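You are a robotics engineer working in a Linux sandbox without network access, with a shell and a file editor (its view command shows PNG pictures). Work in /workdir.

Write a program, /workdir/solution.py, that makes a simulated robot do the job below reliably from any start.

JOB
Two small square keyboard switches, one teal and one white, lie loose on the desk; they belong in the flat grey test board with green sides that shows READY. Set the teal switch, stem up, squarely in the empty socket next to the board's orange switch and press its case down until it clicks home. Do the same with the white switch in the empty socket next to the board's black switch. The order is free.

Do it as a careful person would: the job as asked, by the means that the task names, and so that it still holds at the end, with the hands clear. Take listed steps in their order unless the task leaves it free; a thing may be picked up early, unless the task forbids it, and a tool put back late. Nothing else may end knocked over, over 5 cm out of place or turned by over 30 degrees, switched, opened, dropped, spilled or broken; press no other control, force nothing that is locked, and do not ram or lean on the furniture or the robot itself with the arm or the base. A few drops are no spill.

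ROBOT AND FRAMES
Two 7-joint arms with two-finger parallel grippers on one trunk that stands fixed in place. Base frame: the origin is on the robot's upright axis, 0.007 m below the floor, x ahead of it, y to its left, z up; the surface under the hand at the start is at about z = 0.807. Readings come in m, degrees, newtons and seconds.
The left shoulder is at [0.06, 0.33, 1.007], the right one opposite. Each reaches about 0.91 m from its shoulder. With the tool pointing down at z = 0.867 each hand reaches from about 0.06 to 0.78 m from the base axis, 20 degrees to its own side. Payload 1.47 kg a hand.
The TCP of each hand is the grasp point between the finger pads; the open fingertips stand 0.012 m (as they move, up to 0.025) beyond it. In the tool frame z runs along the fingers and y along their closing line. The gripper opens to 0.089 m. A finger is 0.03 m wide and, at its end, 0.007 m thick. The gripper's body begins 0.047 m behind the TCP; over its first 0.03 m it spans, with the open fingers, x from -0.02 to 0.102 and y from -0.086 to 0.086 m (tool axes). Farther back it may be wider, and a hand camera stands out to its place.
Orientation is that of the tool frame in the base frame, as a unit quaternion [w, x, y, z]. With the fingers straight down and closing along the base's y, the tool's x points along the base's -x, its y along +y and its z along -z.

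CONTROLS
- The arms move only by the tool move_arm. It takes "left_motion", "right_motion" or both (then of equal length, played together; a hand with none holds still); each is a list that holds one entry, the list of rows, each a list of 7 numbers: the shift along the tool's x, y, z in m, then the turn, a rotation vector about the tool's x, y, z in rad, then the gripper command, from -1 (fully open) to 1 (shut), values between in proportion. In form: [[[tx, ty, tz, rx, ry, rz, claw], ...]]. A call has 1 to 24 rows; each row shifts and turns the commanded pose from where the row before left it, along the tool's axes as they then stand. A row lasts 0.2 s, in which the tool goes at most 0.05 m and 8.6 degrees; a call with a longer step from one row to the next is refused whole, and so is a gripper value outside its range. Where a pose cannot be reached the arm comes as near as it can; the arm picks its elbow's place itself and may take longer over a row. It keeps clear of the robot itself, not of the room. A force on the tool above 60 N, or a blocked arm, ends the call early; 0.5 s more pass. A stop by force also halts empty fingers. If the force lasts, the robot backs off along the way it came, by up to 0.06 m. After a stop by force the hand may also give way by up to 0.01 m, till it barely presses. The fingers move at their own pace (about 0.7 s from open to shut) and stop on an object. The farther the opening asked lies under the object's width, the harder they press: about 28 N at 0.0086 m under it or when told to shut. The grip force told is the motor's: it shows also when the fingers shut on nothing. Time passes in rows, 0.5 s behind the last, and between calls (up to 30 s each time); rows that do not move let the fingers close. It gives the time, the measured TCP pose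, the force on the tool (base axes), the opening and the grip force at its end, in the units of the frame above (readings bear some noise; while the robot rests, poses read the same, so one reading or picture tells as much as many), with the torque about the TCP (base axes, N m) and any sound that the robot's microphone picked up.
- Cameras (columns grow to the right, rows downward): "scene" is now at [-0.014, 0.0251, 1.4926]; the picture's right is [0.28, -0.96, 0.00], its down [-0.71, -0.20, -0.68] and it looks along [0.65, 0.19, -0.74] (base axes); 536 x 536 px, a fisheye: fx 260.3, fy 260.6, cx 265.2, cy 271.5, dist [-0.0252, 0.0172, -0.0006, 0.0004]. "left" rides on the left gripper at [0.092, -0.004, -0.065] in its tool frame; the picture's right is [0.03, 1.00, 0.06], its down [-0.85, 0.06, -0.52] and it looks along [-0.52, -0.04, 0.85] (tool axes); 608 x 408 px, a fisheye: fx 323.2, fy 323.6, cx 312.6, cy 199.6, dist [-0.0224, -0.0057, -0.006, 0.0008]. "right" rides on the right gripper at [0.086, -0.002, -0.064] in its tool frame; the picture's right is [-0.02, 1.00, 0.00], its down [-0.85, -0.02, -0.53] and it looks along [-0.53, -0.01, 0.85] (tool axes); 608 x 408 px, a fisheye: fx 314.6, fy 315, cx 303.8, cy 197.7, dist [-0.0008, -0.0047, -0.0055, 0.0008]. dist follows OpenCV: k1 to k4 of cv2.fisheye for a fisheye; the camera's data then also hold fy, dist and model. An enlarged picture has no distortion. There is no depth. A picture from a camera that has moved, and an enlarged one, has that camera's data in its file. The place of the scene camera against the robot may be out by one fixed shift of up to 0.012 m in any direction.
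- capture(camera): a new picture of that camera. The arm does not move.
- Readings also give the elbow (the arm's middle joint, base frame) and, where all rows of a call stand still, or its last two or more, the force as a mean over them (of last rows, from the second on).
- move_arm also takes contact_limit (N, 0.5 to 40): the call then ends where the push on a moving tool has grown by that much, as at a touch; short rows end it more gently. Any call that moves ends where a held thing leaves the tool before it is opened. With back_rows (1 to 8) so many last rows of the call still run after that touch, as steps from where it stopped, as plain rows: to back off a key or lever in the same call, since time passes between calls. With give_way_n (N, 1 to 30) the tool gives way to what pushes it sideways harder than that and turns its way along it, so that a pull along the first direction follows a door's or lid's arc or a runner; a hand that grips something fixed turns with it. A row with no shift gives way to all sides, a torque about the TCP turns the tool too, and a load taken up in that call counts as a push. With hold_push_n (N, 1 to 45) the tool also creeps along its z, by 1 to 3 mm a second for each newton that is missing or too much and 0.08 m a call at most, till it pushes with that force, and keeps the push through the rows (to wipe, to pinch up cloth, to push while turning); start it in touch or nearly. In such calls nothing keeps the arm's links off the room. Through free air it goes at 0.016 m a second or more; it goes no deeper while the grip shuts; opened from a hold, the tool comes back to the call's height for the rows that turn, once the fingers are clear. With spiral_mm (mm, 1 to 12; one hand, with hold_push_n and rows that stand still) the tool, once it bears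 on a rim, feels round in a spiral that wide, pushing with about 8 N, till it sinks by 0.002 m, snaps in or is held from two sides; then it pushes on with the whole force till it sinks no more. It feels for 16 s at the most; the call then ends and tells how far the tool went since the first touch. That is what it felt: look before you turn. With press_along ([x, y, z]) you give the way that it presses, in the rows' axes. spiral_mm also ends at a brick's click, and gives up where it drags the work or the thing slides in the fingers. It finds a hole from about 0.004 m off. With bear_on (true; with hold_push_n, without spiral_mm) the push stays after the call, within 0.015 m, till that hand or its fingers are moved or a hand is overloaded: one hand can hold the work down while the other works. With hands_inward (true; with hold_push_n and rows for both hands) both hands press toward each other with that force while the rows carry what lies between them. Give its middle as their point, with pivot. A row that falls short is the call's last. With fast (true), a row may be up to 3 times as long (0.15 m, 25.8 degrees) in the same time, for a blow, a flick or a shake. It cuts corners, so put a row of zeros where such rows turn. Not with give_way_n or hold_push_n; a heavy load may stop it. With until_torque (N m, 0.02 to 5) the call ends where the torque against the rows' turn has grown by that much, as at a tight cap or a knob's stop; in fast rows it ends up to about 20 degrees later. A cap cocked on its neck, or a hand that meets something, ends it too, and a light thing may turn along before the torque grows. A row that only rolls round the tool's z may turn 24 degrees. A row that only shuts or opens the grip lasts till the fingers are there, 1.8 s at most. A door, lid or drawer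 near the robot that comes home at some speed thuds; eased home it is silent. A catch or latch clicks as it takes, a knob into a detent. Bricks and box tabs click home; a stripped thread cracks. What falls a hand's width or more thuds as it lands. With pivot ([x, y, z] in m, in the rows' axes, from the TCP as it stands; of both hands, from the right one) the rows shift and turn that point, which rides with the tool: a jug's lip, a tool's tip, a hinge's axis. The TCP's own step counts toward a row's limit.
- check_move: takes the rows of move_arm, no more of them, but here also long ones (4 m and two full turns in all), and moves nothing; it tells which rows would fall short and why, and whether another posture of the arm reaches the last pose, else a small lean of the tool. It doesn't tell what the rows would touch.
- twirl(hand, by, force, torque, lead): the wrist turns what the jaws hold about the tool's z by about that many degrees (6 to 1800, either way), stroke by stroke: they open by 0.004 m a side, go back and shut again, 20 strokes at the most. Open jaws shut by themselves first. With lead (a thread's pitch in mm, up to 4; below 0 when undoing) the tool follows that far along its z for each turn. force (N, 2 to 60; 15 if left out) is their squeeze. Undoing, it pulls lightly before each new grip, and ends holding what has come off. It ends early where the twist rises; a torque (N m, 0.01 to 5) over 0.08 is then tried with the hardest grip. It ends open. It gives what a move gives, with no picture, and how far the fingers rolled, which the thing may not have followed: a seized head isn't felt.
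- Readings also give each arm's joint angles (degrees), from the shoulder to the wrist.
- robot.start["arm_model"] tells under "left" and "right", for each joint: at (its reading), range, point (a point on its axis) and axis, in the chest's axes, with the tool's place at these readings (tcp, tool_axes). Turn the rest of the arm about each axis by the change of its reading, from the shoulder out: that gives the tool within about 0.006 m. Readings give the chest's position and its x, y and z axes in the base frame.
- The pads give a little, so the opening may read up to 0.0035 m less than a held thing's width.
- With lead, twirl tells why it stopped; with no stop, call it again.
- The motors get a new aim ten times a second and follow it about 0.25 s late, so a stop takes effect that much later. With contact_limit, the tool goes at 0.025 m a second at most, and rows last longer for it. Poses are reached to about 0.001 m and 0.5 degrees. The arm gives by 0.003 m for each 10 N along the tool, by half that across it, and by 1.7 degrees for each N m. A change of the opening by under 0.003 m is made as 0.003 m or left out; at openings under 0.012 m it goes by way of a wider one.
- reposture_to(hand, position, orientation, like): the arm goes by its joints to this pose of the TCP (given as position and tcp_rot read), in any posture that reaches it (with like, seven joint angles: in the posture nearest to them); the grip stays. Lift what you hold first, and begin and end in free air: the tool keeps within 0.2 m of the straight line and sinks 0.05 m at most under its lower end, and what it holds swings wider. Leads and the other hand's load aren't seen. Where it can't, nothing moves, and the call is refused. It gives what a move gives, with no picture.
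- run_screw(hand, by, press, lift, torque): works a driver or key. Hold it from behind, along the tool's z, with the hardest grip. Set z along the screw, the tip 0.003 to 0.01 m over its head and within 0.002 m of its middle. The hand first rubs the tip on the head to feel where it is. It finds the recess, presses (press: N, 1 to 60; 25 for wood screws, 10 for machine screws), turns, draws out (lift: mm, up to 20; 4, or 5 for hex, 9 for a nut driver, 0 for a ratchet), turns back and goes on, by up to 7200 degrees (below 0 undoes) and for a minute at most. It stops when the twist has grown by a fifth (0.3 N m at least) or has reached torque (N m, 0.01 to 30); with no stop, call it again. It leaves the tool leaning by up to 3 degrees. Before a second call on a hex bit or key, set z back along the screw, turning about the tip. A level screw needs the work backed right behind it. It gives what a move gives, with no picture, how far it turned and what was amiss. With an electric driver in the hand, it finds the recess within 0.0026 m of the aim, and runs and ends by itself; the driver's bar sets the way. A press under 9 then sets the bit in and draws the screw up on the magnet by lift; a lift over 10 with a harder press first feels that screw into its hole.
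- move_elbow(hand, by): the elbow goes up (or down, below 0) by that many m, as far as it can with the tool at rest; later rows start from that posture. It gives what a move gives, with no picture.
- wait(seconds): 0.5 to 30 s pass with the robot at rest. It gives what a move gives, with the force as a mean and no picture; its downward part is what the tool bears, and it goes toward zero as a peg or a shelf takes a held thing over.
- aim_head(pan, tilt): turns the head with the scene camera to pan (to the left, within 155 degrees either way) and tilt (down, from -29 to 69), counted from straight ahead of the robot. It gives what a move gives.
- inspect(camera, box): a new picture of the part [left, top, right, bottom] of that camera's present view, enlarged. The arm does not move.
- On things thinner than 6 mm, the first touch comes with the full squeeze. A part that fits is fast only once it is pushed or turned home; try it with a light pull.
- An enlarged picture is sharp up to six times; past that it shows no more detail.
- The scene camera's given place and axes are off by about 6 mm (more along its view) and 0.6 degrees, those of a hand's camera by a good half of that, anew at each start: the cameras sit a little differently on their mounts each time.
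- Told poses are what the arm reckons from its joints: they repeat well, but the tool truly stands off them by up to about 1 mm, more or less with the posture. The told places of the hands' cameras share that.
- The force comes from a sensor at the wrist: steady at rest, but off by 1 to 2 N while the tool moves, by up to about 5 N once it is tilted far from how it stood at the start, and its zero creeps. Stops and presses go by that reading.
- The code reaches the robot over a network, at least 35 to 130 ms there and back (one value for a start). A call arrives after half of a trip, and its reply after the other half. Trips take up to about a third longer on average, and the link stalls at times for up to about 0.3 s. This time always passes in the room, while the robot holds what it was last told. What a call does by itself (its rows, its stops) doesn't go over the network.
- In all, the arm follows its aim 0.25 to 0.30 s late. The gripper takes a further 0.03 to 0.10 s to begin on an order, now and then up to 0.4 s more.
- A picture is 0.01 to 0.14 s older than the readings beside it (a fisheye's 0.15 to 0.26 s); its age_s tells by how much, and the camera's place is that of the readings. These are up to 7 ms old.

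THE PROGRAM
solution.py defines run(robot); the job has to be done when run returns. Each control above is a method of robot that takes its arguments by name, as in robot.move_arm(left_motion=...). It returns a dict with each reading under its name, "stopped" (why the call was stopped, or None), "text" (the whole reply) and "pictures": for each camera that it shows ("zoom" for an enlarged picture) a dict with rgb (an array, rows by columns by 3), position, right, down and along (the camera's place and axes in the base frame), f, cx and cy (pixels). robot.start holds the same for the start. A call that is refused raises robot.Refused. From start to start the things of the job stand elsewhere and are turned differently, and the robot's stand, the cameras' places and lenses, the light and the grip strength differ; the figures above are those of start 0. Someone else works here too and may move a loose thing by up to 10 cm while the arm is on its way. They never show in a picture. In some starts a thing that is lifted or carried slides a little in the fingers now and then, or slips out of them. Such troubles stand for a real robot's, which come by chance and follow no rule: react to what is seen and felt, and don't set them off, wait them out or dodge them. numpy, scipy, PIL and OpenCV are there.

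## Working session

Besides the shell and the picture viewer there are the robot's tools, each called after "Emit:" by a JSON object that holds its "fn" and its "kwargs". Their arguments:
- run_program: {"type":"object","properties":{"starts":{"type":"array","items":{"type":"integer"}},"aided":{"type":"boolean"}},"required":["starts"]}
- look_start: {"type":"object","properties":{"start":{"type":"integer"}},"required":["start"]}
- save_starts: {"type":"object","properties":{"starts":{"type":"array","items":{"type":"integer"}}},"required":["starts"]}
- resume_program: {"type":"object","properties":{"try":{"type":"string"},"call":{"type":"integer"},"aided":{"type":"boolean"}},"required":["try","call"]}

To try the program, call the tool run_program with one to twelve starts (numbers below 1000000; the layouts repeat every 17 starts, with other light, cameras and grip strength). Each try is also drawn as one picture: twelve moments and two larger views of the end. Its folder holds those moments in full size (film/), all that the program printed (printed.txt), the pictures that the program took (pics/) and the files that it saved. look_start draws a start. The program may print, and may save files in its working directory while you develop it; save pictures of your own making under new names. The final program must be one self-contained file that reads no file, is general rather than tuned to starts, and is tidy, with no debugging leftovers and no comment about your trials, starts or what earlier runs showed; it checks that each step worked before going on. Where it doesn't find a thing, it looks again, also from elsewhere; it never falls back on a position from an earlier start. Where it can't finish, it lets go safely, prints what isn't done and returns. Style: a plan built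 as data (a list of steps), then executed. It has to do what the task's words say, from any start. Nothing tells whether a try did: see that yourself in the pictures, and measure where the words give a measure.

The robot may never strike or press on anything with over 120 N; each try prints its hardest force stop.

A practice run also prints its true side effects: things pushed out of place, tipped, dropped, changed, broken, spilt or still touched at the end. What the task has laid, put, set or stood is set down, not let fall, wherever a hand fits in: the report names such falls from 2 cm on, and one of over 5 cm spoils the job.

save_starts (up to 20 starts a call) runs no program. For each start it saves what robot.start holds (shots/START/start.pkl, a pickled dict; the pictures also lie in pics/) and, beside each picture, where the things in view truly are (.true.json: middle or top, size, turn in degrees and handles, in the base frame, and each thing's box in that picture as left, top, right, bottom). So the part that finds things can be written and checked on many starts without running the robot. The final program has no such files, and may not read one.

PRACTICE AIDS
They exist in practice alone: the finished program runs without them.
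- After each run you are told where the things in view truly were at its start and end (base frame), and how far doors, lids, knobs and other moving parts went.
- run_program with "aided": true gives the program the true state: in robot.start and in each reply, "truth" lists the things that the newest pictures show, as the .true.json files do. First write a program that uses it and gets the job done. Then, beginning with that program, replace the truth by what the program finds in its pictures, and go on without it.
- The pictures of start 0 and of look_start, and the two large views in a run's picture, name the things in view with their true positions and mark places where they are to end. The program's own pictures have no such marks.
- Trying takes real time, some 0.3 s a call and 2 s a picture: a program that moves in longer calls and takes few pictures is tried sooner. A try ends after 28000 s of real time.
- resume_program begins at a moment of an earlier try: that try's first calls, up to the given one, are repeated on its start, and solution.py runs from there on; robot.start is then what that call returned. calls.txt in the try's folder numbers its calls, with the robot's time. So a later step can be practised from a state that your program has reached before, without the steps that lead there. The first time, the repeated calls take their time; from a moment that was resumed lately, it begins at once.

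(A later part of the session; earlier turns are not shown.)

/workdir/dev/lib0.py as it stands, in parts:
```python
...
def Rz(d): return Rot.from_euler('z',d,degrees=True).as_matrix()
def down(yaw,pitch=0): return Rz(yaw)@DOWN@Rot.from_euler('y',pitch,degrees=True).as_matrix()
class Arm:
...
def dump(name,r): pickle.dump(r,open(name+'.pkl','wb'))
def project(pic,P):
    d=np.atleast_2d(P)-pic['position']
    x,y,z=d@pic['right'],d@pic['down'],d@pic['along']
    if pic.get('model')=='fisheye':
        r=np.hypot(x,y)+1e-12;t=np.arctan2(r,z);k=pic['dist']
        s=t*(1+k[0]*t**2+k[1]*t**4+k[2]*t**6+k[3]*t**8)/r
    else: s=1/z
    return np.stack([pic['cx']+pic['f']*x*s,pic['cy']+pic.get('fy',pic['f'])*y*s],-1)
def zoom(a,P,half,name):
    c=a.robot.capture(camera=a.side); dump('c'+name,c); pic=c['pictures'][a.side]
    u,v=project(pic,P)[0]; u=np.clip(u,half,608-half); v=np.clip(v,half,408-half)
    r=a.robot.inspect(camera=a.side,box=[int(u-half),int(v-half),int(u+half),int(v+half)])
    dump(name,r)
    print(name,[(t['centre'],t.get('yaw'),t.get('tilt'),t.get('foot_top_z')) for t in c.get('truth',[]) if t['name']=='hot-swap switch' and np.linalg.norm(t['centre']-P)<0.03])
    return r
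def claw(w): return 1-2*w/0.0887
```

Emit:
{"fn": "run_program", "kwargs": {"starts": [0], "aided": true}}

```text
start 0: the program ran to its end; ended at 51 s after 62 calls; force stops 0; side effects: none; picture: runs/007_start0/film.png
truly, at the start (base frame, m): hot-swap board middle [0.328, 0.012, 0.817], turned 129.0 degrees; mouse middle [0.534, 0.405, 0.83], turned -95.0 degrees; mouse scroll wheel middle [0.563, 0.396, 0.837], turned to 0.0 degrees (shut 0.0, open 360.0); hot-swap switch middle [0.499, 0.18, 0.815], turned -84.0 degrees; hot-swap switch middle [0.405, 0.168, 0.815], turned -80.0 degrees; hot-swap switch middle [0.33, -0.013, 0.831], turned 129.0 degrees; hot-swap switch middle [0.304, 0.018, 0.831], turned 129.0 degrees; hot-swap board test button middle [0.31, 0.075, 0.829], slid to -0.0 (shut 0.0, open 0.002); desk keyboard second control key middle [0.507, 0.549, 0.836], slid to -0.0 (shut 0.0, open 0.004); desk keyboard second shift key middle [0.523, 0.566, 0.836], slid to -0.0 (shut 0.0, open 0.004); desk keyboard menu key middle [0.503, 0.573, 0.836], slid to -0.0 (shut 0.0, open 0.004); desk keyboard enter key middle [0.543, 0.565, 0.836], slid to -0.0 (shut 0.0, open 0.004); desk keyboard backslash key middle [0.563, 0.56, 0.836], slid to -0.0 (shut 0.0, open 0.004); desk down button middle [0.264, -0.087, 0.744], slid to -0.0 (shut 0.0, open 0.002); desk sitting height button middle [0.267, -0.116, 0.744], slid to -0.0 (shut 0.0, open 0.002); desk up button middle [0.26, -0.058, 0.744], slid to -0.0 (shut 0.0, open 0.002)
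truly, at the end (base frame, m): hot-swap board middle [0.329, 0.01, 0.817], turned 130.0 degrees; hot-swap switch middle [0.279, 0.047, 0.832], turned -51.0 degrees; hot-swap board test button middle [0.31, 0.072, 0.829], slid to -0.0 (shut 0.0, open 0.002); hot-swap switch middle [0.305, 0.016, 0.832], turned 130.0 degrees; hot-swap switch middle [0.33, -0.015, 0.832], turned 130.0 degrees; desk up button middle [0.26, -0.058, 0.744], slid to -0.0 (shut 0.0, open 0.002); desk down button middle [0.264, -0.087, 0.744], slid to -0.0 (shut 0.0, open 0.002); desk sitting height button middle [0.267, -0.116, 0.744], slid to -0.0 (shut 0.0, open 0.002); desk standing height button middle [0.271, -0.145, 0.744], slid to -0.0 (shut 0.0, open 0.002); hot-swap switch middle [0.499, 0.18, 0.815], turned -84.0 degrees; computer glass door middle [0.563, -0.368, 0.932], turned to 0.0 degrees (shut 0.0, open 100.0); computer power button middle [0.582, -0.509, 1.067], slid to -0.0 (shut 0.0, open 0.002); mouse middle [0.534, 0.405, 0.83], turned -95.0 degrees
truly, parts that move: mouse scroll wheel turns from 0 (shut) to 360 (open) degrees: 0 at the start, 0 to 0 on the way, 0 at the end; hot-swap board test button slides from 0 (shut) to 2 (open) mm: -0 at the start, -0 to -0 on the way, -0 at the end; desk keyboard second control key slides from 0 (shut) to 4 (open) mm: -0 at the start, -0 to -0 on the way, -0 at the end; desk keyboard second shift key slides from 0 (shut) to 4 (open) mm: -0 at the start, -0 to -0 on the way, -0 at the end; desk keyboard menu key slides from 0 (shut) to 4 (open) mm: -0 at the start, -0 to -0 on the way, -0 at the end; desk keyboard enter key slides from 0 (shut) to 4 (open) mm: -0 at the start, -0 to -0 on the way, -0 at the end; desk keyboard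 backslash key slides from 0 (shut) to 4 (open) mm: -0 at the start, -0 to -0 on the way, -0 at the end; desk down button slides from 0 (shut) to 2 (open) mm: -0 at the start, -0 to -0 on the way, -0 at the end
.8 None
{"left joints allow a turn about the tool's z of": [130.0, -260.0]}
press 39.4 [0.2788, 0.0486, 0.853] [0.001, -0.333, 0.943, -0.002] F [-0.5, 1.6, 7.0] T [0.06, 0.05, 0.0] w 0.0149 27.9 None
{"left joints allow a turn about the tool's z of": [130.0, -260.0]}
press 40.2 [0.279, 0.0486, 0.853] [0.0, -0.333, 0.943, -0.003] F [-1.4, 1.9, 9.6] T [0.08, 0.04, 0.0] w 0.0149 27.6 None
{"left joints allow a turn about the tool's z of": [130.0, -260.0]}
press 41.1 [0.2789, 0.0485, 0.8529] [0.001, -0.333, 0.943, -0.002] F [-0.5, 3.5, 12.1] T [0.11, 0.04, 0.0] w 0.0149 28.0 None
{"left joints allow a turn about the tool's z of": [130.0, -260.0]}
press 41.9 [0.2791, 0.0483, 0.8522] [0.0, -0.333, 0.943, -0.002] F [-2.1, 3.4, 12.3] T [0.15, 0.07, 0.01] w 0.0149 27.9 None
{"left joints allow a turn about the tool's z of": [130.0, -260.0], 'heard': 'snap'}
press 42.8 [0.2792, 0.0481, 0.8522] [0.001, -0.333, 0.943, -0.002] F [-0.9, 4.3, 14.6] T [0.16, 0.06, 0.0] w 0.0149 27.5 None
{"left joints allow a turn about the tool's z of": [130.0, -260.0]}
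press 43.6 [0.2793, 0.0478, 0.8519] [0.001, -0.333, 0.943, -0.002] F [-1.5, 5.1, 17.5] T [0.16, 0.06, 0.01] w 0.0149 27.6 None
{"left joints allow a turn about the tool's z of": [130.0, -260.0]}
press 44.4 [0.2794, 0.0477, 0.8519] [0.0, -0.333, 0.943, -0.003] F [-3.6, 3.9, 18.7] T [0.15, 0.09, 0.02] w 0.0149 27.8 None
{"left joints allow a turn about the tool's z of": [130.0, -260.0]}
press 45.3 [0.2794, 0.0475, 0.8519] [0.001, -0.333, 0.943, -0.002] F [-2.3, 6.0, 22.0] T [0.2, 0.1, 0.01] w 0.0149 28.0 None
{"left joints allow a turn about the tool's z of": [130.0, -260.0]}
press 46.1 [0.2793, 0.0471, 0.852] [0.0, -0.333, 0.943, -0.003] F [-3.0, 6.9, 25.3] T [0.22, 0.09, 0.01] w 0.0149 27.9 None
{"left joints allow a turn about the tool's z of": [130.0, -260.0]}
press 47.0 [0.2793, 0.0471, 0.852] [0.0, -0.333, 0.943, -0.004] F [-3.2, 6.3, 26.6] T [0.21, 0.08, 0.01] w 0.0149 27.8 None
{"left joints allow a turn about the tool's z of": [130.0, -260.0]}
pressed [([0.28, 0.047, 0.832], -51.0, 0, [0.823, 0.84])]
ease 48.0 [0.2793, 0.047, 0.8521] [0.0, -0.333, 0.943, -0.004] F [-2.0, 4.0, 21.4] T [0.18, 0.04, 0.02] w 0.0149 27.6 None
open 49.8 [0.2791, 0.0475, 0.8521] [0.0, -0.333, 0.943, -0.004] F [0.2, 0.1, 0.0] T [-0.01, 0.03, 0.0] w 0.0248 0.0 None
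up 50.7 [0.2782, 0.0495, 0.8733] [0.001, -0.333, 0.943, -0.004] F [0.0, 0.0, -0.4] T [0.0, -0.01, 0.0] w 0.0248 0.1 None
after [([0.279, 0.047, 0.832], -51.0, 0, [0.823, 0.84])]
```

```bash
cd /workdir; grep -v '^{"left joints[^,]*,[^,]*}$' runs/007_start0/printed.txt | head -75
cat > dev/mont.py <<'E'
import pickle,numpy as np,sys
from PIL import Image
D=sys.argv[1]+'/'
def L(n):
    p=pickle.load(open(D+n+'.pkl','rb'))['pictures']; im=list(p.values())[0]['rgb']
    o=np.zeros((608,608,3),np.uint8); o[:im.shape[0],:im.shape[1]]=im; return o
ims=[L(n) for n in sys.argv[2:]]
while len(ims)%3: ims.append(ims[0]*0)
Image.fromarray(np.vstack([np.hstack(ims[i:i+3]) for i in range(0,len(ims),3)])).save('dev/a.png')
E
python3 dev/mont.py runs/007_start0 pre shut lift over near touch pressed after cover
```

```text
right 2.2 [0.2494, -0.2996, 1.0996] [0.0, 0.0, 1.0, 0.001] F [0.4, 0.5, 0.2] T [-0.07, 0.07, 0.0] w 0.0887 0.0 None
above 4.2 [0.4044, 0.1681, 0.8665] [-0.001, -0.086, 0.996, 0.0] F [0.0, -0.3, 0.1] T [0.04, 0.0, 0.01] w 0.0301 0.2 None
zero 5.0 [0.4046, 0.1681, 0.8667] [-0.001, -0.085, 0.996, -0.001] F [0.0, -0.2, -0.3] T [0.02, 0.01, 0.0] w 0.0301 0.1 None
zero 5.8 [0.4047, 0.1681, 0.8668] [-0.001, -0.085, 0.996, 0.0] F [0.1, -0.1, 0.0] T [0.01, 0.02, 0.0] w 0.0301 0.0 None
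zero 6.7 [0.4047, 0.1681, 0.8668] [-0.001, -0.085, 0.996, 0.0] F [0.0, 0.1, -0.2] T [-0.02, 0.0, 0.0] w 0.0301 0.0 None
x.3 7.5 [0.4047, 0.1682, 0.8668] [-0.001, -0.085, 0.996, 0.0] F [0.1, 0.2, -0.1] T [-0.03, 0.01, 0.0] w 0.0301 0.0 None
x.3 8.3 [0.4047, 0.1681, 0.8668] [-0.001, -0.085, 0.996, 0.0] F [0.2, 0.0, -0.1] T [0.0, 0.02, 0.0] w 0.0301 0.1 None
x.3 9.2 [0.4035, 0.1678, 0.8668] [-0.001, -0.085, 0.996, 0.0] F [0.0, 0.3, -0.1] T [-0.04, 0.0, 0.0] w 0.0301 0.0 None
x.3 10.0 [0.4035, 0.1678, 0.8668] [-0.001, -0.085, 0.996, 0.0] F [-0.1, 0.1, -0.1] T [-0.01, -0.02, 0.0] w 0.0301 0.1 None
y1 10.9 [0.4037, 0.169, 0.8669] [-0.001, -0.085, 0.996, -0.001] F [0.2, -0.1, -0.1] T [0.01, 0.03, 0.0] w 0.0301 0.1 None
y1 11.7 [0.4031, 0.1695, 0.8668] [-0.001, -0.085, 0.996, -0.001] F [0.1, -0.1, 0.1] T [0.02, 0.01, 0.0] w 0.0301 0.0 None
y1 12.5 [0.4028, 0.1706, 0.8669] [-0.001, -0.085, 0.996, -0.001] F [0.3, -0.2, -0.2] T [0.04, 0.05, 0.0] w 0.0301 0.0 None
go 13.4 [0.4054, 0.168, 0.8464] [0.001, -0.089, 0.996, 0.002] F [0.1, 0.4, -0.2] T [-0.06, 0.01, 0.01] w 0.0301 0.0 None
go 14.2 [0.4044, 0.1684, 0.8477] [-0.002, -0.085, 0.996, -0.003] F [-0.2, 0.1, 0.2] T [-0.01, -0.03, 0.0] w 0.0301 0.0 None
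go 15.0 [0.4059, 0.1672, 0.8466] [0.002, -0.091, 0.996, 0.002] F [0.1, 0.1, -0.2] T [-0.01, 0.01, 0.0] w 0.0301 0.1 None
go 15.9 [0.4046, 0.168, 0.8466] [0.002, -0.085, 0.996, 0.002] F [0.1, -0.2, -0.2] T [0.02, 0.01, 0.0] w 0.0301 0.1 None
w 17.2 [0.4048, 0.1679, 0.8392] [-0.001, -0.085, 0.996, -0.004] F [0.1, 0.2, -0.1] T [-0.02, 0.01, 0.01] w 0.04 0.2 None
touch 19.4 [0.4047, 0.168, 0.8303] [-0.002, -0.091, 0.996, 0.002] F [-0.1, 0.3, 1.1] T [0.0, 0.0, 0.01] w 0.04 0.2 stopped in row 8 (left hand): the force on the tool changed by as much as was asked; the commanded pose now lies on the row's line, as far along as the tool got
w 20.7 [0.4058, 0.1685, 0.8386] [-0.002, -0.086, 0.996, 0.0] F [0.1, 0.1, -0.2] T [-0.01, 0.02, -0.01] w 0.0301 0.0 None
touch 22.6 [0.4045, 0.168, 0.831] [-0.001, -0.086, 0.996, 0.001] F [-0.2, 0.3, 0.4] T [-0.02, -0.02, 0.0] w 0.0301 0.0 stopped in row 6 (left hand): the force on the tool changed by as much as was asked; the commanded pose now lies on the row's line, as far along as the tool got
w 24.0 [0.4054, 0.1683, 0.8389] [0.005, -0.086, 0.996, -0.003] F [0.0, -0.1, 0.0] T [0.01, 0.0, 0.0] w 0.022 0.1 None
touch 25.8 [0.4052, 0.1686, 0.8313] [-0.001, -0.086, 0.996, 0.001] F [0.2, 0.2, 0.0] T [-0.02, 0.01, 0.0] w 0.022 0.1 stopped in row 6 (left hand): the force on the tool changed by as much as was asked; the commanded pose now lies on the row's line, as far along as the tool got
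time: 25.8
left_position: [0.4052, 0.1686, 0.8313]
left_tcp_rot: [-0.001, -0.086, 0.996, 0.001]
left_ft_force: [0.2, 0.2, 0.0]
left_wrist_torque: [-0.02, 0.01, 0.0]
left_grip_width: 0.022
left_grip_force: 0.1
left_joint angles: [111.6, -41.5, -85.4, 141.8, -52.5, 56.4, -106.5]
left_elbow: [0.179, 0.488, 1.229]
right_position: [0.2497, -0.2992, 1.0998]
right_tcp_rot: [0.0, 0.0, 1.0, 0.0]
right_ft_force: [0.3, 0.1, 0.1]
right_wrist_torque: [-0.02, 0.04, 0.0]
right_grip_width: 0.0887
right_grip_force: 0.1
right_joint angles: [35.2, -57.4, -12.2, 135.9, -10.4, 100.7, -153.4]
right_elbow: [-0.1131, -0.4651, 1.208]
left joints allow a turn about the tool's z of: [80.0, -310.0]
chest position: [-0.0003, 0.0001, 1.0068]
chest axes: [[1.0, 0.0, 0.0], [0.0, 1.0, 0.0], [0.0, 0.0, 1.0]]
head pan, tilt: [15.9, 47.3]
stopped in row 6 (left hand): the force on the tool changed by as much as was asked; the commanded pose now lies on the row's line, as far along as the tool got
up 26.6 [0.4053, 0.1676, 0.8356] [-0.001, -0.086, 0.996, 0.001] F [-0.1, -0.1, -0.2] T [0.02, -0.02, 0.0] w 0.022 0.1 None
pre [([0.405, 0.168, 0.815], -80.0, 0, [0.807, 0.823])]
shut 27.8 [0.4053, 0.1676, 0.8355] [-0.001, -0.091, 0.996, 0.001] F [-0.1, 0.0, 0.0] T [0.01, -0.02, 0.0] w 0.0149 27.7 None
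shut [([0.406, 0.167, 0.815], -80.0, 0, [0.807, 0.823])]
lift 29.0 [0.4051, 0.1677, 0.8754] [0.001, -0.084, 0.996, -0.003] F [0.0, 0.0, -0.4] T [-0.01, 0.01, -0.01] w 0.0149 28.2 None
lift [([0.405, 0.167, 0.855], -80.0, 0, [0.847, 0.863])]
over 30.9 [0.278, 0.0491, 0.8743] [0.0, -0.332, 0.943, 0.002] F [0.2, -0.2, -0.1] T [0.02, 0.04, 0.0] w 0.0149 28.0 None
over 31.7 [0.2792, 0.0499, 0.8755] [0.0, -0.338, 0.941, -0.003] F [-0.3, -0.2, 0.1] T [0.04, -0.05, 0.0] w 0.0149 27.3 None
over [([0.279, 0.049, 0.855], -51.0, 0, [0.846, 0.863])]
near 32.7 [0.2789, 0.0486, 0.8611] [0.0, -0.333, 0.943, 0.002] F [0.1, 0.0, 0.2] T [0.01, 0.01, 0.0] w 0.0149 28.2 None
near 33.6 [0.2783, 0.0497, 0.8613] [0.0, -0.333, 0.943, 0.002] F [0.1, 0.1, -0.2] T [-0.02, 0.0, 0.0] w 0.0149 27.9 None
near [([0.278, 0.049, 0.841], -51.0, 0, [0.832, 0.849])]
touch 36.6 [0.2786, 0.0492, 0.8534] [0.0, -0.333, 0.943, -0.002] F [-0.2, 0.0, 0.2] T [0.01, -0.03, 0.0] w 0.0149 28.4 stopped in row 12 (left hand): the force on the tool changed by as much as was asked; the commanded pose now lies on the row's line, as far along as the tool got
touch [([0.279, 0.049, 0.833], -51.0, 0, [0.824, 0.841])]
press 37.6 [0.2788, 0.0491, 0.8533] [0.0, -0.333, 0.943, -0.002] F [0.0, 0.7, 2.5] T [0.05, 0.03, 0.01] w 0.0149 27.9 None
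press 38.5 [0.2789, 0.049, 0.8533] [0.0, -0.333, 0.943, -0.002] F [-0.8, 1.8, 5.3] T [0.08, 0.04, 0.0] w 0.0149 27.8 None
press 39.4 [0.2788, 0.0486, 0.853] [0.001, -0.333, 0.943, -0.002] F [-0.5, 1.6, 7.0] T [0.06, 0.05, 0.0] w 0.0149 27.9 None
press 40.2 [0.279, 0.0486, 0.853] [0.0, -0.333, 0.943, -0.003] F [-1.4, 1.9, 9.6] T [0.08, 0.04, 0.0] w 0.0149 27.6 None
press 41.1 [0.2789, 0.0485, 0.8529] [0.001, -0.333, 0.943, -0.002] F [-0.5, 3.5, 12.1] T [0.11, 0.04, 0.0] w 0.0149 28.0 None
press 41.9 [0.2791, 0.0483, 0.8522] [0.0, -0.333, 0.943, -0.002] F [-2.1, 3.4, 12.3] T [0.15, 0.07, 0.01] w 0.0149 27.9 None
{"left joints allow a turn about the tool's z of": [130.0, -260.0], 'heard': 'snap'}
press 42.8 [0.2792, 0.0481, 0.8522] [0.001, -0.333, 0.943, -0.002] F [-0.9, 4.3, 14.6] T [0.16, 0.06, 0.0] w 0.0149 27.5 None
press 43.6 [0.2793, 0.0478, 0.8519] [0.001, -0.333, 0.943, -0.002] F [-1.5, 5.1, 17.5] T [0.16, 0.06, 0.01] w 0.0149 27.6 None
press 44.4 [0.2794, 0.0477, 0.8519] [0.0, -0.333, 0.943, -0.003] F [-3.6, 3.9, 18.7] T [0.15, 0.09, 0.02] w 0.0149 27.8 None
press 45.3 [0.2794, 0.0475, 0.8519] [0.001, -0.333, 0.943, -0.002] F [-2.3, 6.0, 22.0] T [0.2, 0.1, 0.01] w 0.0149 28.0 None
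press 46.1 [0.2793, 0.0471, 0.852] [0.0, -0.333, 0.943, -0.003] F [-3.0, 6.9, 25.3] T [0.22, 0.09, 0.01] w 0.0149 27.9 None
press 47.0 [0.2793, 0.0471, 0.852] [0.0, -0.333, 0.943, -0.004] F [-3.2, 6.3, 26.6] T [0.21, 0.08, 0.01] w 0.0149 27.8 None
pressed [([0.28, 0.047, 0.832], -51.0, 0, [0.823, 0.84])]
ease 48.0 [0.2793, 0.047, 0.8521] [0.0, -0.333, 0.943, -0.004] F [-2.0, 4.0, 21.4] T [0.18, 0.04, 0.02] w 0.0149 27.6 None
open 49.8 [0.2791, 0.0475, 0.8521] [0.0, -0.333, 0.943, -0.004] F [0.2, 0.1, 0.0] T [-0.01, 0.03, 0.0] w 0.0248 0.0 None
up 50.7 [0.2782, 0.0495, 0.8733] [0.001, -0.333, 0.943, -0.004] F [0.0, 0.0, -0.4] T [0.0, -0.01, 0.0] w 0.0248 0.1 None
```

View /workdir/dev/a.png

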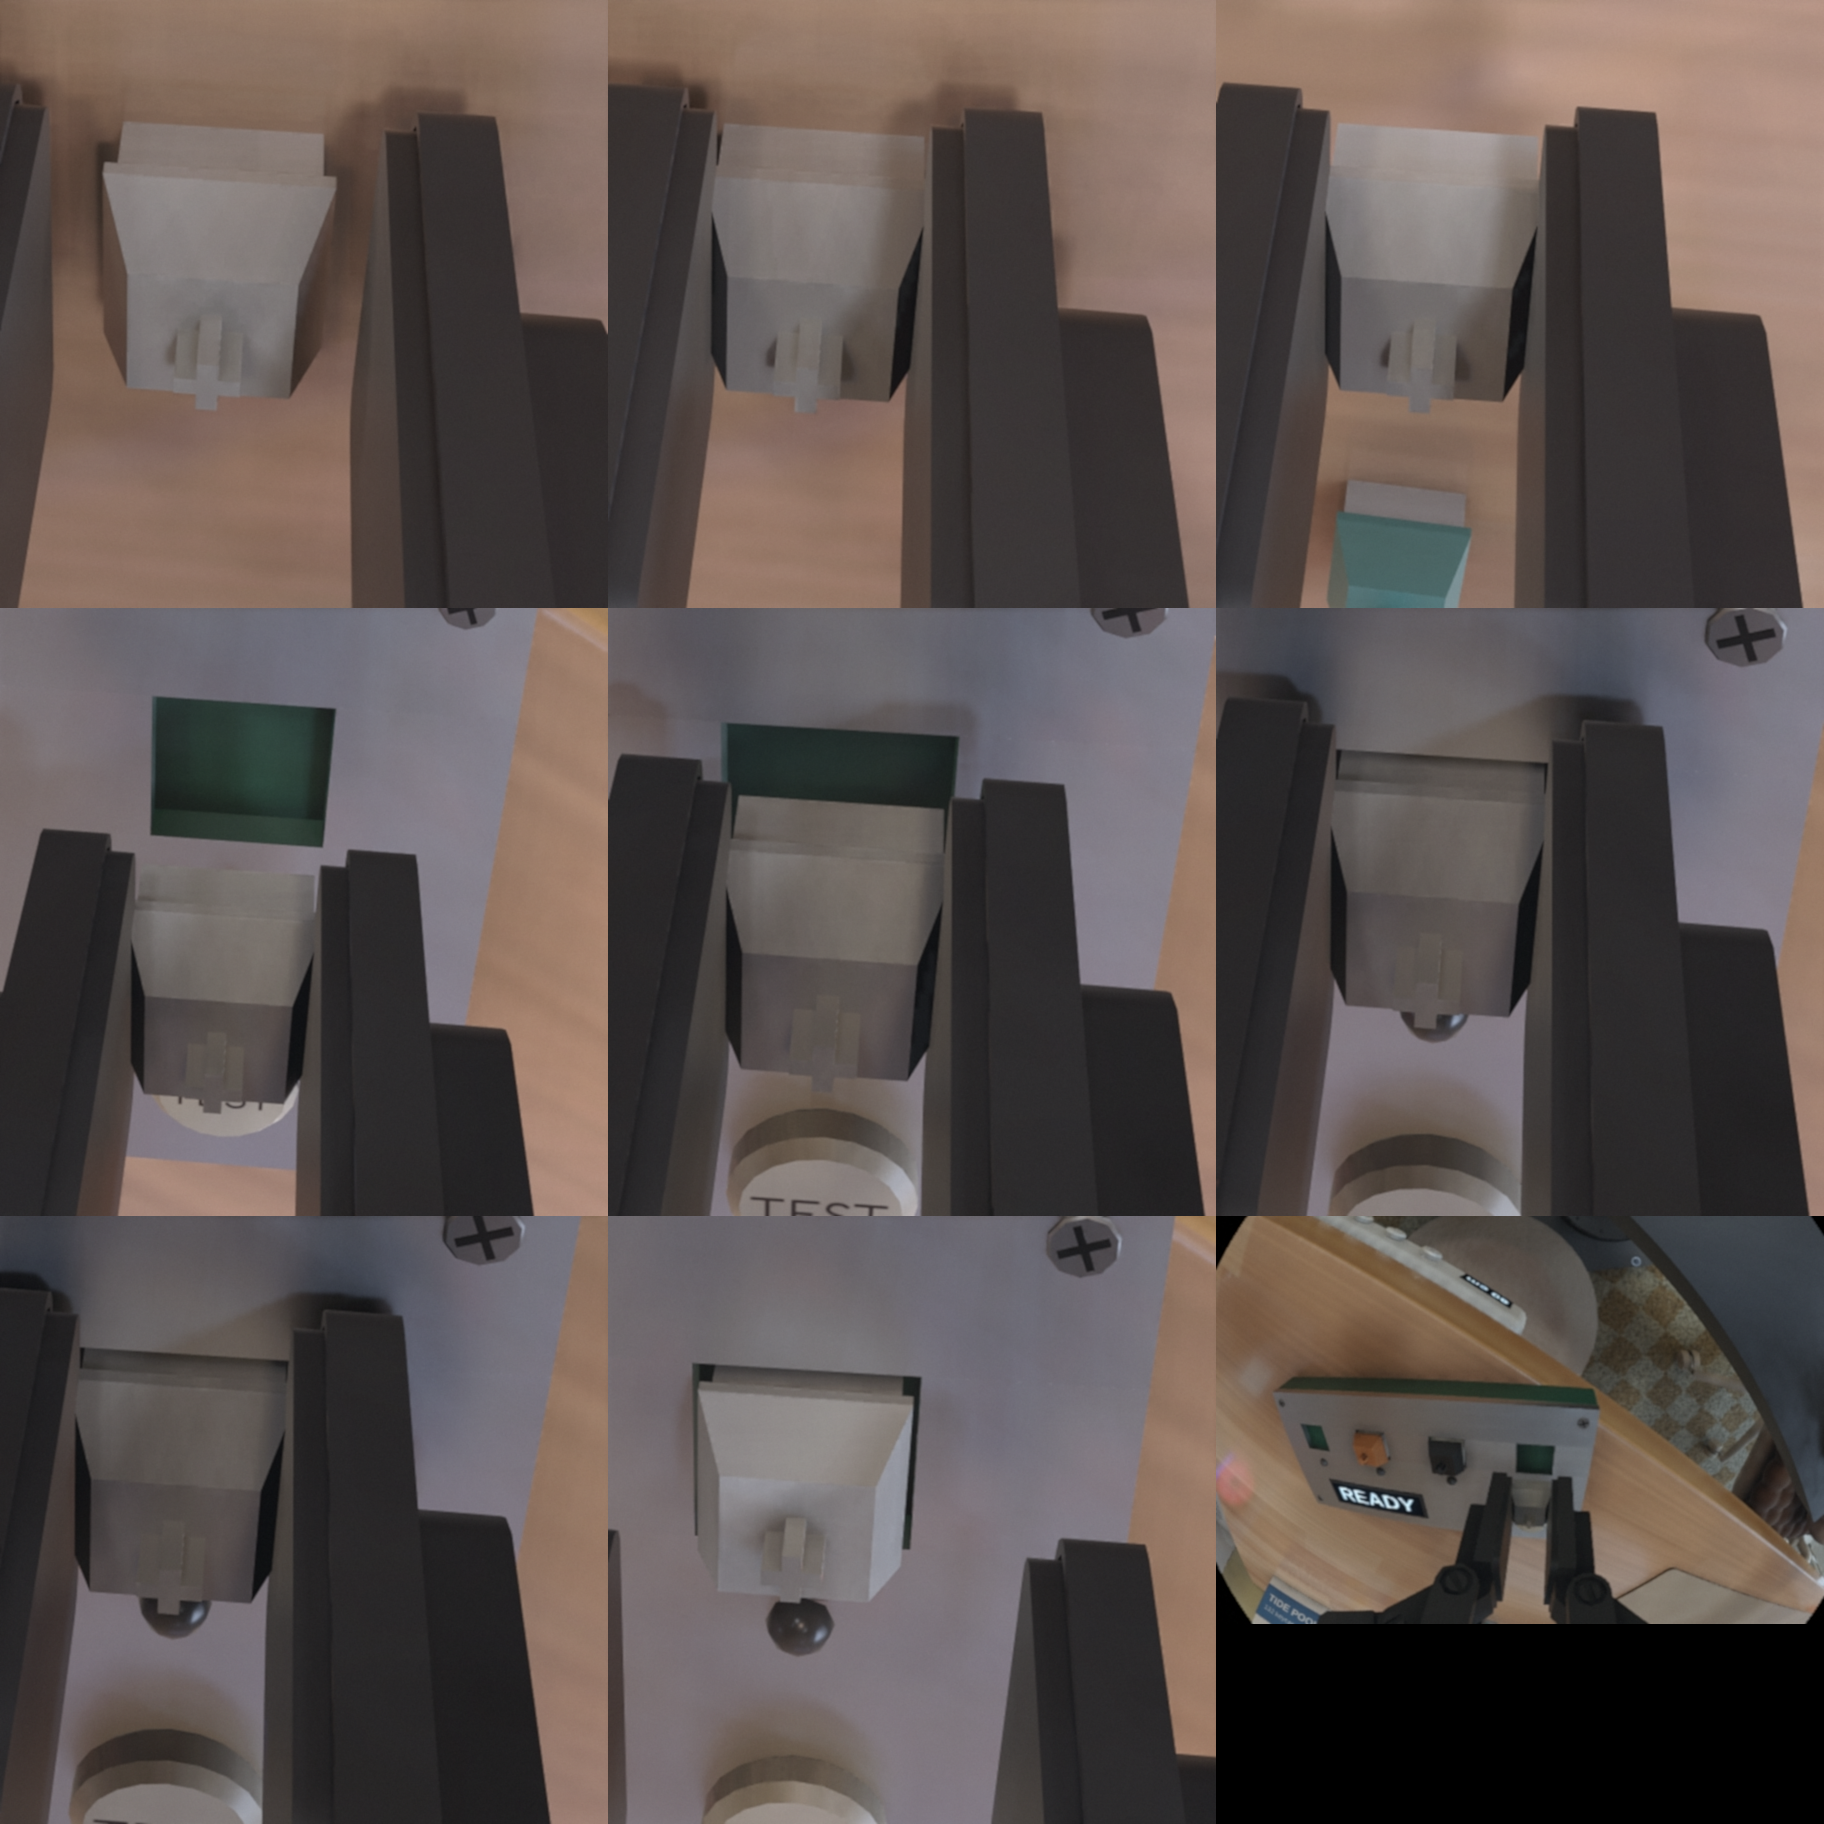

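```bash
cd /workdir; cat >> dev/lib0.py <<'E'
class Arm2(Arm):
    def __init__(s,robot,side):
        super().__init__(robot,side); s.cp=s.p; s.cR=s.R
    def go(s,p,R=None,claw=None,step=0.04,**k):
        if claw is not None: s.claw=claw
        R0=s.cR;p0=s.cp
        if R is None: R=R0
        rv=Rot.from_matrix(R0.T@R).as_rotvec()
        n=max(1,int(np.ceil(max(np.linalg.norm(p-p0)/step,np.degrees(np.linalg.norm(rv))/8))))
        rows=[]
        for i in range(n):
            Ri=R0@Rot.from_rotvec(rv*i/n).as_matrix()
            rows.append([*(Ri.T@(p-p0)/n),*(rv/n),s.claw])
        for i in range(0,n,24): s.rows(rows[i:i+24],**k)
        s.cp=np.array(p,float); s.cR=R
        if s.last['stopped']:
            d=(p-p0)/(np.linalg.norm(p-p0)+1e-9); s.cp=p0+d*(d@(s.p-p0))
        return s.last
    def show(s,tag=''):
        r=s.last;h=s.side
        print(tag,r['time'],r[h+'_position'],'err',((s.p-s.cp)*1000).round(1),Rot.from_matrix(s.cR.T@s.R).as_rotvec(degrees=True).round(1),'F',r[h+'_ft_force'],'w',r[h+'_grip_width'],r[h+'_grip_force'],(r['stopped'] or '')[:20],r.get('heard',''))
E
cat dev/lib0.py > solution.py; cat >> solution.py <<'E'
def run(robot):
    a=Arm2(robot,'left')
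    board=np.array([0.328,0.012,0.827]); white=np.array([0.405,0.168,0.807]); teal=np.array([0.499,0.18,0.807])
    l=Arm(robot,'right'); l.go(np.array([0.25,-0.3,1.1]))
    a.go(white+[0,0,0.06],down(10),claw(0.03)); a.show('above')
    z=0.8315
    for h in [14,12,10,8,6,2,5]:
        a.go(np.r_[white[:2],z+h/1000]); a.go(a.cp,claw=1); a.show(f'h{h}')
        if h!=5: a.go(a.cp,claw=claw(0.025))
    a.go(a.cp+[0,0,0.04]); a.show('lift')
    s=board+Rz(129)@[0.06,0.015,0]
    R=down(39)
    a.go(np.r_[s[:2],z+0.045],R); a.show('over')
    c=np.r_[s[:2],z+0.028]
    for dx,dy in [(0,0),(.6,0),(1.2,0),(1.8,0),(2.4,0),(-.6,0),(-1.2,0),(-1.8,0),(-2.4,0),(0,.6),(0,1.2),(0,1.8),(0,2.4),(0,-.6),(0,-1.2),(0,-1.8),(0,-2.4),(2,2)]:
        a.go(c+R@[dx,dy,0]/1000); b=(R.T@(a.p-c)*1000).round(1)
        a.go(a.cp+[0,0,-0.008],step=0.001,contact_limit=3); a.show(f'touch {dx} {dy} {b} {(R.T@(a.p-c)*1000).round(1)}')
        if (dx,dy)!=(2,2): a.go(np.r_[a.cp[:2],c[2]])
    zoom(a,s,50,'rim')
    r=a.rows([[0,0,0,0,0,0,1]]*3,hold_push_n=8,spiral_mm=4); a.show('spiral'); print(r['text'][-600:]); print({k:v for k,v in a.last.items() if k not in robot.start})
    zoom(a,s,50,'spiral')
    r=a.rows([[0,0,0,0,0,0,1]]*10,hold_push_n=20); a.show('push'); print(r['text'][-400:])
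    r=a.rows([[0,0,0,0,0,0,1]]); a.show('after')
    zoom(a,s,50,'push')
    a.go(a.cp,claw=claw(0.025)); a.show('open')
    a.go(a.cp+[0,0,0.03]); a.show('up')
    zoom(a,s+[0,0,0.005],50,'after')
    for p,y in [([0.742,0.097,0.83],6),([0.72,0.097,0.83],6),([0.591,-0.146,0.85],-16),([0.45,-0.25,0.85],-16)]:
        rv=Rot.from_matrix(a.cR.T@down(y)).as_rotvec()
        r=robot.check_move(left_motion=[[[*map(float,a.cR.T@(np.array(p)-a.cp)),*map(float,rv),0]]]); print({k:v for k,v in r.items() if k!='truth'})
E
```

```text
(no output)
```

Emit:
{"fn": "run_program", "kwargs": {"starts": [0], "aided": true}}

```text
start 0: the program ran to its end; ended at 116 s after 94 calls; force stops 0; side effects: none; picture: runs/008_start0/film.png
truly, at the start (base frame, m): hot-swap board middle [0.328, 0.012, 0.817], turned 129.0 degrees; mouse middle [0.534, 0.405, 0.83], turned -95.0 degrees; mouse scroll wheel middle [0.563, 0.396, 0.837], turned to 0.0 degrees (shut 0.0, open 360.0); hot-swap switch middle [0.499, 0.18, 0.815], turned -84.0 degrees; hot-swap switch middle [0.405, 0.168, 0.815], turned -80.0 degrees; hot-swap switch middle [0.33, -0.013, 0.831], turned 129.0 degrees; hot-swap switch middle [0.304, 0.018, 0.831], turned 129.0 degrees; hot-swap board test button middle [0.31, 0.075, 0.829], slid to -0.0 (shut 0.0, open 0.002); desk keyboard second control key middle [0.507, 0.549, 0.836], slid to -0.0 (shut 0.0, open 0.004); desk keyboard second shift key middle [0.523, 0.566, 0.836], slid to -0.0 (shut 0.0, open 0.004); desk keyboard menu key middle [0.503, 0.573, 0.836], slid to -0.0 (shut 0.0, open 0.004); desk keyboard enter key middle [0.543, 0.565, 0.836], slid to -0.0 (shut 0.0, open 0.004); desk keyboard backslash key middle [0.563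, 0.56, 0.836], slid to -0.0 (shut 0.0, open 0.004); desk down button middle [0.264, -0.087, 0.744], slid to -0.0 (shut 0.0, open 0.002); desk sitting height button middle [0.267, -0.116, 0.744], slid to -0.0 (shut 0.0, open 0.002); desk up button middle [0.26, -0.058, 0.744], slid to -0.0 (shut 0.0, open 0.002)
truly, at the end (base frame, m): hot-swap board middle [0.333, 0.008, 0.817], turned 129.0 degrees; hot-swap switch middle [0.283, 0.046, 0.832], turned -51.0 degrees; hot-swap switch middle [0.308, 0.015, 0.832], turned 129.0 degrees; hot-swap board test button middle [0.315, 0.071, 0.829], slid to -0.0 (shut 0.0, open 0.002); hot-swap switch middle [0.333, -0.017, 0.832], turned 129.0 degrees; desk up button middle [0.26, -0.058, 0.744], slid to -0.0 (shut 0.0, open 0.002); desk down button middle [0.264, -0.087, 0.744], slid to -0.0 (shut 0.0, open 0.002); desk sitting height button middle [0.267, -0.116, 0.744], slid to -0.0 (shut 0.0, open 0.002); desk standing height button middle [0.271, -0.145, 0.744], slid to -0.0 (shut 0.0, open 0.002); hot-swap switch middle [0.499, 0.18, 0.815], turned -84.0 degrees; computer glass door middle [0.563, -0.368, 0.932], turned to 0.0 degrees (shut 0.0, open 100.0); computer power button middle [0.582, -0.509, 1.067], slid to -0.0 (shut 0.0, open 0.002); mouse middle [0.534, 0.405, 0.83], turned -95.0 degrees
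truly, parts that move: mouse scroll wheel turns from 0 (shut) to 360 (open) degrees: 0 at the start, 0 to 0 on the way, -0 at the end; hot-swap board test button slides from 0 (shut) to 2 (open) mm: -0 at the start, -0 to -0 on the way, -0 at the end; desk keyboard second control key slides from 0 (shut) to 4 (open) mm: -0 at the start, -0 to -0 on the way, -0 at the end; desk keyboard second shift key slides from 0 (shut) to 4 (open) mm: -0 at the start, -0 to -0 on the way, -0 at the end; desk keyboard menu key slides from 0 (shut) to 4 (open) mm: -0 at the start, -0 to -0 on the way, -0 at the end; desk keyboard enter key slides from 0 (shut) to 4 (open) mm: -0 at the start, -0 to -0 on the way, -0 at the end; desk keyboard backslash key slides from 0 (shut) to 4 (open) mm: -0 at the start, -0 to -0 on the way, -0 at the end; desk down button slides from 0 (shut) to 2 (open) mm: -0 at the start, -0 to -0 on the way, -0 at the end
0.0, 0.0]
right_grip_width: 0.0887
right_grip_force: 0.0
right_joint angles: [35.2, -57.4, -12.2, 135.9, -10.4, 100.7, -153.3]
right_elbow: [-0.1131, -0.4651, 1.208]
left joints allow a turn about the tool's z of: [130.0, -260.0]
the left tool went since the first touch: [0.0061, -0.0027, -0.0024]
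chest position: [-0.0003, 0.0001, 1.0068]
chest axes: [[1.0, 0.0, 0.0], [0.0, 1.0, 0.0], [0.0, 0.0, 1.0]]
head pan, tilt: [15.9, 47.3]
{'left_mean force': [-0.33, 0.27, 7.75], 'right_mean force': [0.07, 0.42, 0.01], "left joints allow a turn about the tool's z of": [130.0, -260.0], 'the left tool went since the first touch': [0.0061, -0.0027, -0.0024]}
spiral [([0.283, 0.047, 0.833], -51.0, 0, [0.825, 0.841])]
push 111.5 [0.2825, 0.0449, 0.853] err [ 6.7 -4.6 -3.7] [ 0.1  0.  -0. ] F [-1.4, 4.6, 20.5] w 0.0149 28.1  snap
 [-0.05, 0.01, 0.0]
right_grip_width: 0.0887
right_grip_force: 0.0
right_joint angles: [35.2, -57.4, -12.2, 135.9, -10.4, 100.7, -153.3]
right_elbow: [-0.1131, -0.4651, 1.208]
left joints allow a turn about the tool's z of: [130.0, -260.0]
chest position: [-0.0005, 0.0002, 1.0068]
chest axes: [[1.0, 0.0, 0.0002], [0.0, 1.0, -0.0001], [-0.0002, 0.0001, 1.0]]
head pan, tilt: [15.9, 47.3]
heard: snap
after 112.4 [0.2826, 0.0448, 0.853] err [ 6.8 -4.7 -3.7] [ 0.1  0.  -0. ] F [-1.2, 4.5, 20.4] w 0.0149 27.7  
push [([0.284, 0.046, 0.832], -51.0, 0, [0.824, 0.84])]
open 114.4 [0.2823, 0.0452, 0.853] err [ 6.5 -4.3 -3.7] [ 0.1  0.  -0. ] F [0.0, 0.1, -0.2] w 0.0248 0.2  
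up 115.3 [0.2808, 0.0459, 0.8764] err [  5.   -3.6 -10.3] [-0.2 -0.2 -0. ] F [0.3, -0.3, 0.0] w 0.0248 0.1  
after [([0.283, 0.046, 0.832], -51.0, 0, [0.824, 0.84])]
{'stopped': None, 'text': 'left hand would fall short: row 1 (row 1: joint 1 at its end (1 is at the shoulder); short by 0.023 m and 2.0 degrees; no clear posture reaches the last pose from here; it does with the tool turned by [2.0, -15.0, 0.0] degrees about the base axes)', 'left hand would fall short': 'row 1 (row 1: joint 1 at its end (1 is at the shoulder); short by 0.023 m and 2.0 degrees; no clear posture reaches the last pose from here; it does with the tool turned by [2.0, -15.0, 0.0] degrees about the base axes)', 'pictures': {}}
{'stopped': None, 'text': 'every row is in reach', 'every row is in reach': '', 'pictures': {}}
{'stopped': None, 'text': 'every row is in reach', 'every row is in reach': '', 'pictures': {}}
{'stopped': None, 'text': 'every row is in reach', 'every row is in reach': '', 'pictures': {}}
```

```bash
cd /workdir; head -34 $(ls -d runs/* | tail -1)/printed.txt
```

```text
above 4.2 [0.4044, 0.1681, 0.8665] err [-0.6  0.1 -0.5] [-0.   0.1  0.1] F [0.0, -0.3, 0.1] w 0.0301 0.2  
h14 6.2 [0.4048, 0.1676, 0.8467] err [-0.2 -0.4  1.2] [-0.   0.1  0.2] F [-0.3, 0.4, 3.5] w 0.0 22.1  
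h12 9.4 [0.4049, 0.1678, 0.8437] err [-0.1 -0.2  0.2] [-0.   0.1  0.2] F [0.0, 0.0, 0.5] w 0.004 25.7  
h10 12.5 [0.4054, 0.1672, 0.8443] err [ 0.4 -0.8  2.8] [ 0.1 -0.1  0.2] F [-0.7, 0.3, 5.8] w 0.004 25.6  
h8 16.2 [0.4052, 0.1679, 0.8394] err [ 0.2 -0.1 -0.1] [-0.   0.1  0.2] F [0.0, 0.2, 0.1] w 0.0149 28.1  
h6 19.1 [0.4052, 0.1681, 0.8373] err [ 0.2  0.1 -0.2] [-0.   0.1  0.2] F [0.0, -0.1, 0.2] w 0.0149 28.0  
h2 22.0 [0.4047, 0.168, 0.8337] err [-0.3  0.   0.2] [-0.   0.1  0.2] F [0.5, -0.1, 1.4] w 0.0149 27.8  
h5 24.9 [0.4048, 0.1681, 0.8362] err [-0.2  0.1 -0.3] [-0.   0.1  0.2] F [-0.1, -0.2, -0.2] w 0.0149 27.8  
lift 25.9 [0.4044, 0.1674, 0.8768] err [-0.6 -0.6  0.3] [-0.   0.1  0.2] F [-0.1, 0.1, -0.2] w 0.0149 27.8  
over 27.6 [0.2781, 0.0496, 0.876] err [-0.5  0.4 -0.5] [ 0.   0.3 -0. ] F [0.0, 0.2, -0.4] w 0.0149 27.4  
touch 0 0 [0.4 0.2 0.5] [ 0.3 -0.2  5.5] 30.7 [0.2785, 0.0488, 0.854] err [-0.1 -0.4 -0. ] [0.1 0.1 0.2] F [0.0, -0.3, 0.6] w 0.0149 27.6 stopped in row 9 (le 
touch 0.6 0 [0.2 0.  0.2] [ 1.4 -0.   3.2] 34.2 [0.2775, 0.0483, 0.8563] err [-0.6 -0.5 -0. ] [0.1 0.1 0.2] F [0.1, -0.3, 0.3] w 0.0149 27.9 stopped in row 6 (le 
touch 1.2 0 [ 1.7  0.4 -0.3] [ 1.7 -0.1  3. ] 37.7 [0.2773, 0.048, 0.8565] err [-0.4 -0.4 -0. ] [0.1 0.1 0.2] F [0.3, 0.2, 0.2] w 0.0149 28.0 stopped in row 6 (le 
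touch 1.8 0 [ 1.6 -0.2  0.1] [ 1.8 -0.2  3.1] 41.2 [0.2773, 0.0479, 0.8564] err [ 0.1 -0.2 -0. ] [0.1 0.1 0.2] F [0.5, 0.0, 0.1] w 0.0149 27.9 stopped in row 6 (le 
touch 2.4 0 [ 2.7  0.4 -0.2] [ 3.1 -0.   3.2] 44.6 [0.2762, 0.0472, 0.8563] err [-0.5 -0.5 -0. ] [0.1 0.1 0.2] F [0.0, 0.0, 0.1] w 0.0149 27.9 stopped in row 6 (le 
touch -0.6 0 [-0.6 -0.1  0.2] [-0.7 -0.   5.6] 48.6 [0.2791, 0.0496, 0.8539] err [ 0.1  0.  -0. ] [0.2 0.2 0.2] F [0.1, 0.3, 0.5] w 0.0149 28.0 stopped in row 9 (le 
touch -1.2 0 [-0.7 -0.   0.2] [-1.3  0.1  5.2] 52.5 [0.2795, 0.0501, 0.8543] err [-0.   0.2 -0. ] [0.2 0.2 0.2] F [0.2, -0.1, 0.0] w 0.0149 28.0 stopped in row 8 (le 
touch -1.8 0 [-1.7 -0.1 -0.1] [-1.5 -0.1  5.4] 56.3 [0.2798, 0.0501, 0.8541] err [-0.2 -0.2 -0. ] [0.2 0.2 0.2] F [-0.1, -0.1, 0.6] w 0.0149 27.6 stopped in row 8 (le 
touch -2.4 0 [-1.5 -0.1  0.3] [-2.2 -0.2  5.4] 60.3 [0.2804, 0.0504, 0.8541] err [-0.  -0.3 -0. ] [0.2 0.2 0.2] F [-0.4, 0.0, 0.0] w 0.0149 27.6 stopped in row 9 (le 
touch 0 0.6 [-0.3  1.   0.1] [0.  0.3 3.1] 63.8 [0.2784, 0.0494, 0.8564] err [ 0.2 -0.3 -0. ] [0.2 0.2 0.2] F [0.0, 0.0, -0.1] w 0.0149 28.1 stopped in row 6 (le 
touch 0 1.2 [ 0.1  0.7 -0.2] [0.  1.2 3. ] 67.4 [0.2778, 0.0501, 0.8565] err [-0. -0. -0.] [0.2 0.2 0.2] F [0.1, 0.0, 0.3] w 0.0149 28.2 stopped in row 7 (le 
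touch 0 1.8 [ 0.5  2.5 -0.1] [0.6 1.9 3. ] 70.9 [0.2769, 0.0503, 0.8565] err [-0.6 -0.3 -0. ] [0.2 0.2 0.2] F [0.1, -0.2, 0.4] w 0.0149 27.7 stopped in row 6 (le 
touch 0 2.4 [ 0.   3.  -0.2] [0.3 2.6 2.9] 74.2 [0.2767, 0.051, 0.8566] err [-0.4 -0.1 -0. ] [0.2 0.2 0.2] F [0.0, -0.5, 0.5] w 0.0149 28.0 stopped in row 5 (le 
touch 0 -0.6 [ 0.1 -0.2  0. ] [ 0.3 -0.5  2.9] 77.6 [0.2787, 0.0486, 0.8566] err [-0.3 -0.1 -0. ] [0.2 0.2 0.2] F [-0.1, 0.1, 0.0] w 0.0149 28.2 stopped in row 6 (le 
touch 0 -1.2 [ 0.1 -0.7  0. ] [ 0.3 -1.4  2.9] 81.1 [0.2792, 0.0479, 0.8566] err [-0.1 -0.4 -0. ] [0.2 0.2 0.2] F [-0.2, 0.0, 0.5] w 0.0149 27.2 stopped in row 6 (le 
touch 0 -1.8 [ 0.4 -1.5  0. ] [ 0.3 -1.5  2.8] 84.5 [0.2793, 0.0478, 0.8567] err [-0.4  0.  -0. ] [0.2 0.2 0.2] F [0.3, 0.2, 0.5] w 0.0149 27.1 stopped in row 6 (le 
touch 0 -2.4 [ 0.6 -2.5 -0.3] [ 0.1 -2.6  2.8] 87.9 [0.2801, 0.0471, 0.8567] err [ 0.  -0.2 -0. ] [0.2 0.2 0.2] F [0.2, 0.0, 0.5] w 0.0149 28.1 stopped in row 6 (le 
touch 2 2 [ 1.8  2.  -0.5] [2.2 1.9 2.8] 91.3 [0.2757, 0.0493, 0.8567] err [-0.1 -0.2 -0. ] [0.2 0.2 0.2] F [0.4, -0.3, 0.3] w 0.0149 28.1 stopped in row 6 (le 
rim [([0.277, 0.05, 0.835], -51.0, 0, [0.827, 0.844])]
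spiral 108.7 [0.2821, 0.046, 0.8543] err [ 6.3 -3.5 -2.4] [ 0.1 -0.1 -0. ] F [1.6, 1.7, 7.3] w 0.0149 28.3  
sition: [0.2496, -0.2992, 1.0999]
right_tcp_rot: [0.0, 0.0, 1.0, 0.0]
right_ft_force: [0.0, 0.4, 0.1]
right_mean force: [0.07, 0.42, 0.01]
```

```bash
cd /workdir; cat > dev/rect.py <<'E'
import sys; sys.path.insert(0,'dev')
from lib0 import *
import cv2
from PIL import Image
p=pickle.load(open('runs/005_start0/zb.pkl','rb'))['pictures']['zoom']
xs=np.arange(-100,100,.125); ys=np.arange(55,-55,-.125)
X,Y=np.meshgrid(xs,ys)
c=np.array([0.3179,0.004,0.8226])-Rz(128.6)@[0,0.015,0]
P=c+np.stack([X,Y,0*X],-1).reshape(-1,3)/1000@Rz(128.6).T
uv=project(p,P).reshape(*X.shape,2).astype(np.float32)
im=cv2.remap(p['rgb'],uv[...,0],uv[...,1],cv2.INTER_CUBIC)
for x in range(-100,100,10):
    u=int((x+100)*8); im[::4,u]=(255,255,0); cv2.putText(im,str(x),(u+2,12),0,.4,(255,255,255))
for y in range(-50,55,10):
    v=int((55-y)*8); im[v,::4]=(255,255,0); cv2.putText(im,str(y),(2,v-2),0,.4,(255,255,255))
Image.fromarray(im).save('dev/a.png')
E
python3 dev/rect.py
cat dev/lib0.py > solution.py; cat >> solution.py <<'E'
def run(robot):
    T=robot.start['truth']
    b=[t for t in T if t['name']=='hot-swap board'][0]
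    board=np.array(b['centre'])+[0,0,0.01]; B=Rz(b['yaw']); yaw=(b['yaw']+45)%90-45
    arms={s:Arm2(robot,s) for s in ['left','right']}
    park={'left':np.array([0.3,0.4,1.08]),'right':np.array([0.27,-0.3,1.08])}
    arms['left'].go(park['left'])
    for side in ['right','left']:
        a=arms[side]
        a.go(np.array([board[0]-0.02,board[1]+0.1,board[2]+0.2]),down(0),claw(0.0887)); a.go(a.cp)
        c=robot.capture(camera=side); dump(side+'_survey',c); pic=c['pictures'][side]
        sw=[t for t in c['truth'] if t['name']=='hot-swap switch' and t['centre'][2]<board[2]]
        def z(P,half,name):
            q=dict(pic); M=a.R@R0.T
            for k in ['right','down','along']: q[k]=M@pic[k]
            q['position']=a.p+M@(pic['position']-p0)
            u,v=project(q,P)[0]; u=np.clip(u,half,608-half); v=np.clip(v,half,408-half)
            r=robot.inspect(camera=side,box=[int(u-half),int(v-half),int(u+half),int(v+half)])
            r.update(P=P,last=a.last,board=b,sw=sw); dump(side+'_'+name,r)
        R0=a.R;p0=a.p
        for i,t in enumerate(sw): z(np.array(t['centre']),40,f'far{i}')
        for i,t in enumerate(sw[:2]):
            P=np.array(t['centre']); y=(t['yaw']+45)%90-45
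            if np.hypot(P[0]-.06,P[1]-(.33 if side=='left' else -.33))>0.68: continue
            a.go(P+[0,0,0.06],down(y),claw(0.034)); a.go(a.cp)
            z(P,50,f'near{i}')
            z(a.p+a.R@[0.005,0,0.018],90,f'fing{i}')
        for i,x in enumerate([-0.06,-0.02,0.06]):
            s=board+B@[x,0.015,0]
            a.go(s+[0,0,0.06],down(yaw),claw(0.034)); a.go(a.cp)
            z(s+[0,0,0.003],55,f's{i}')
        a.go(a.cp+[0,0,0.15]); a.go(park[side],down(0))
E
```

```text
(no output)
```

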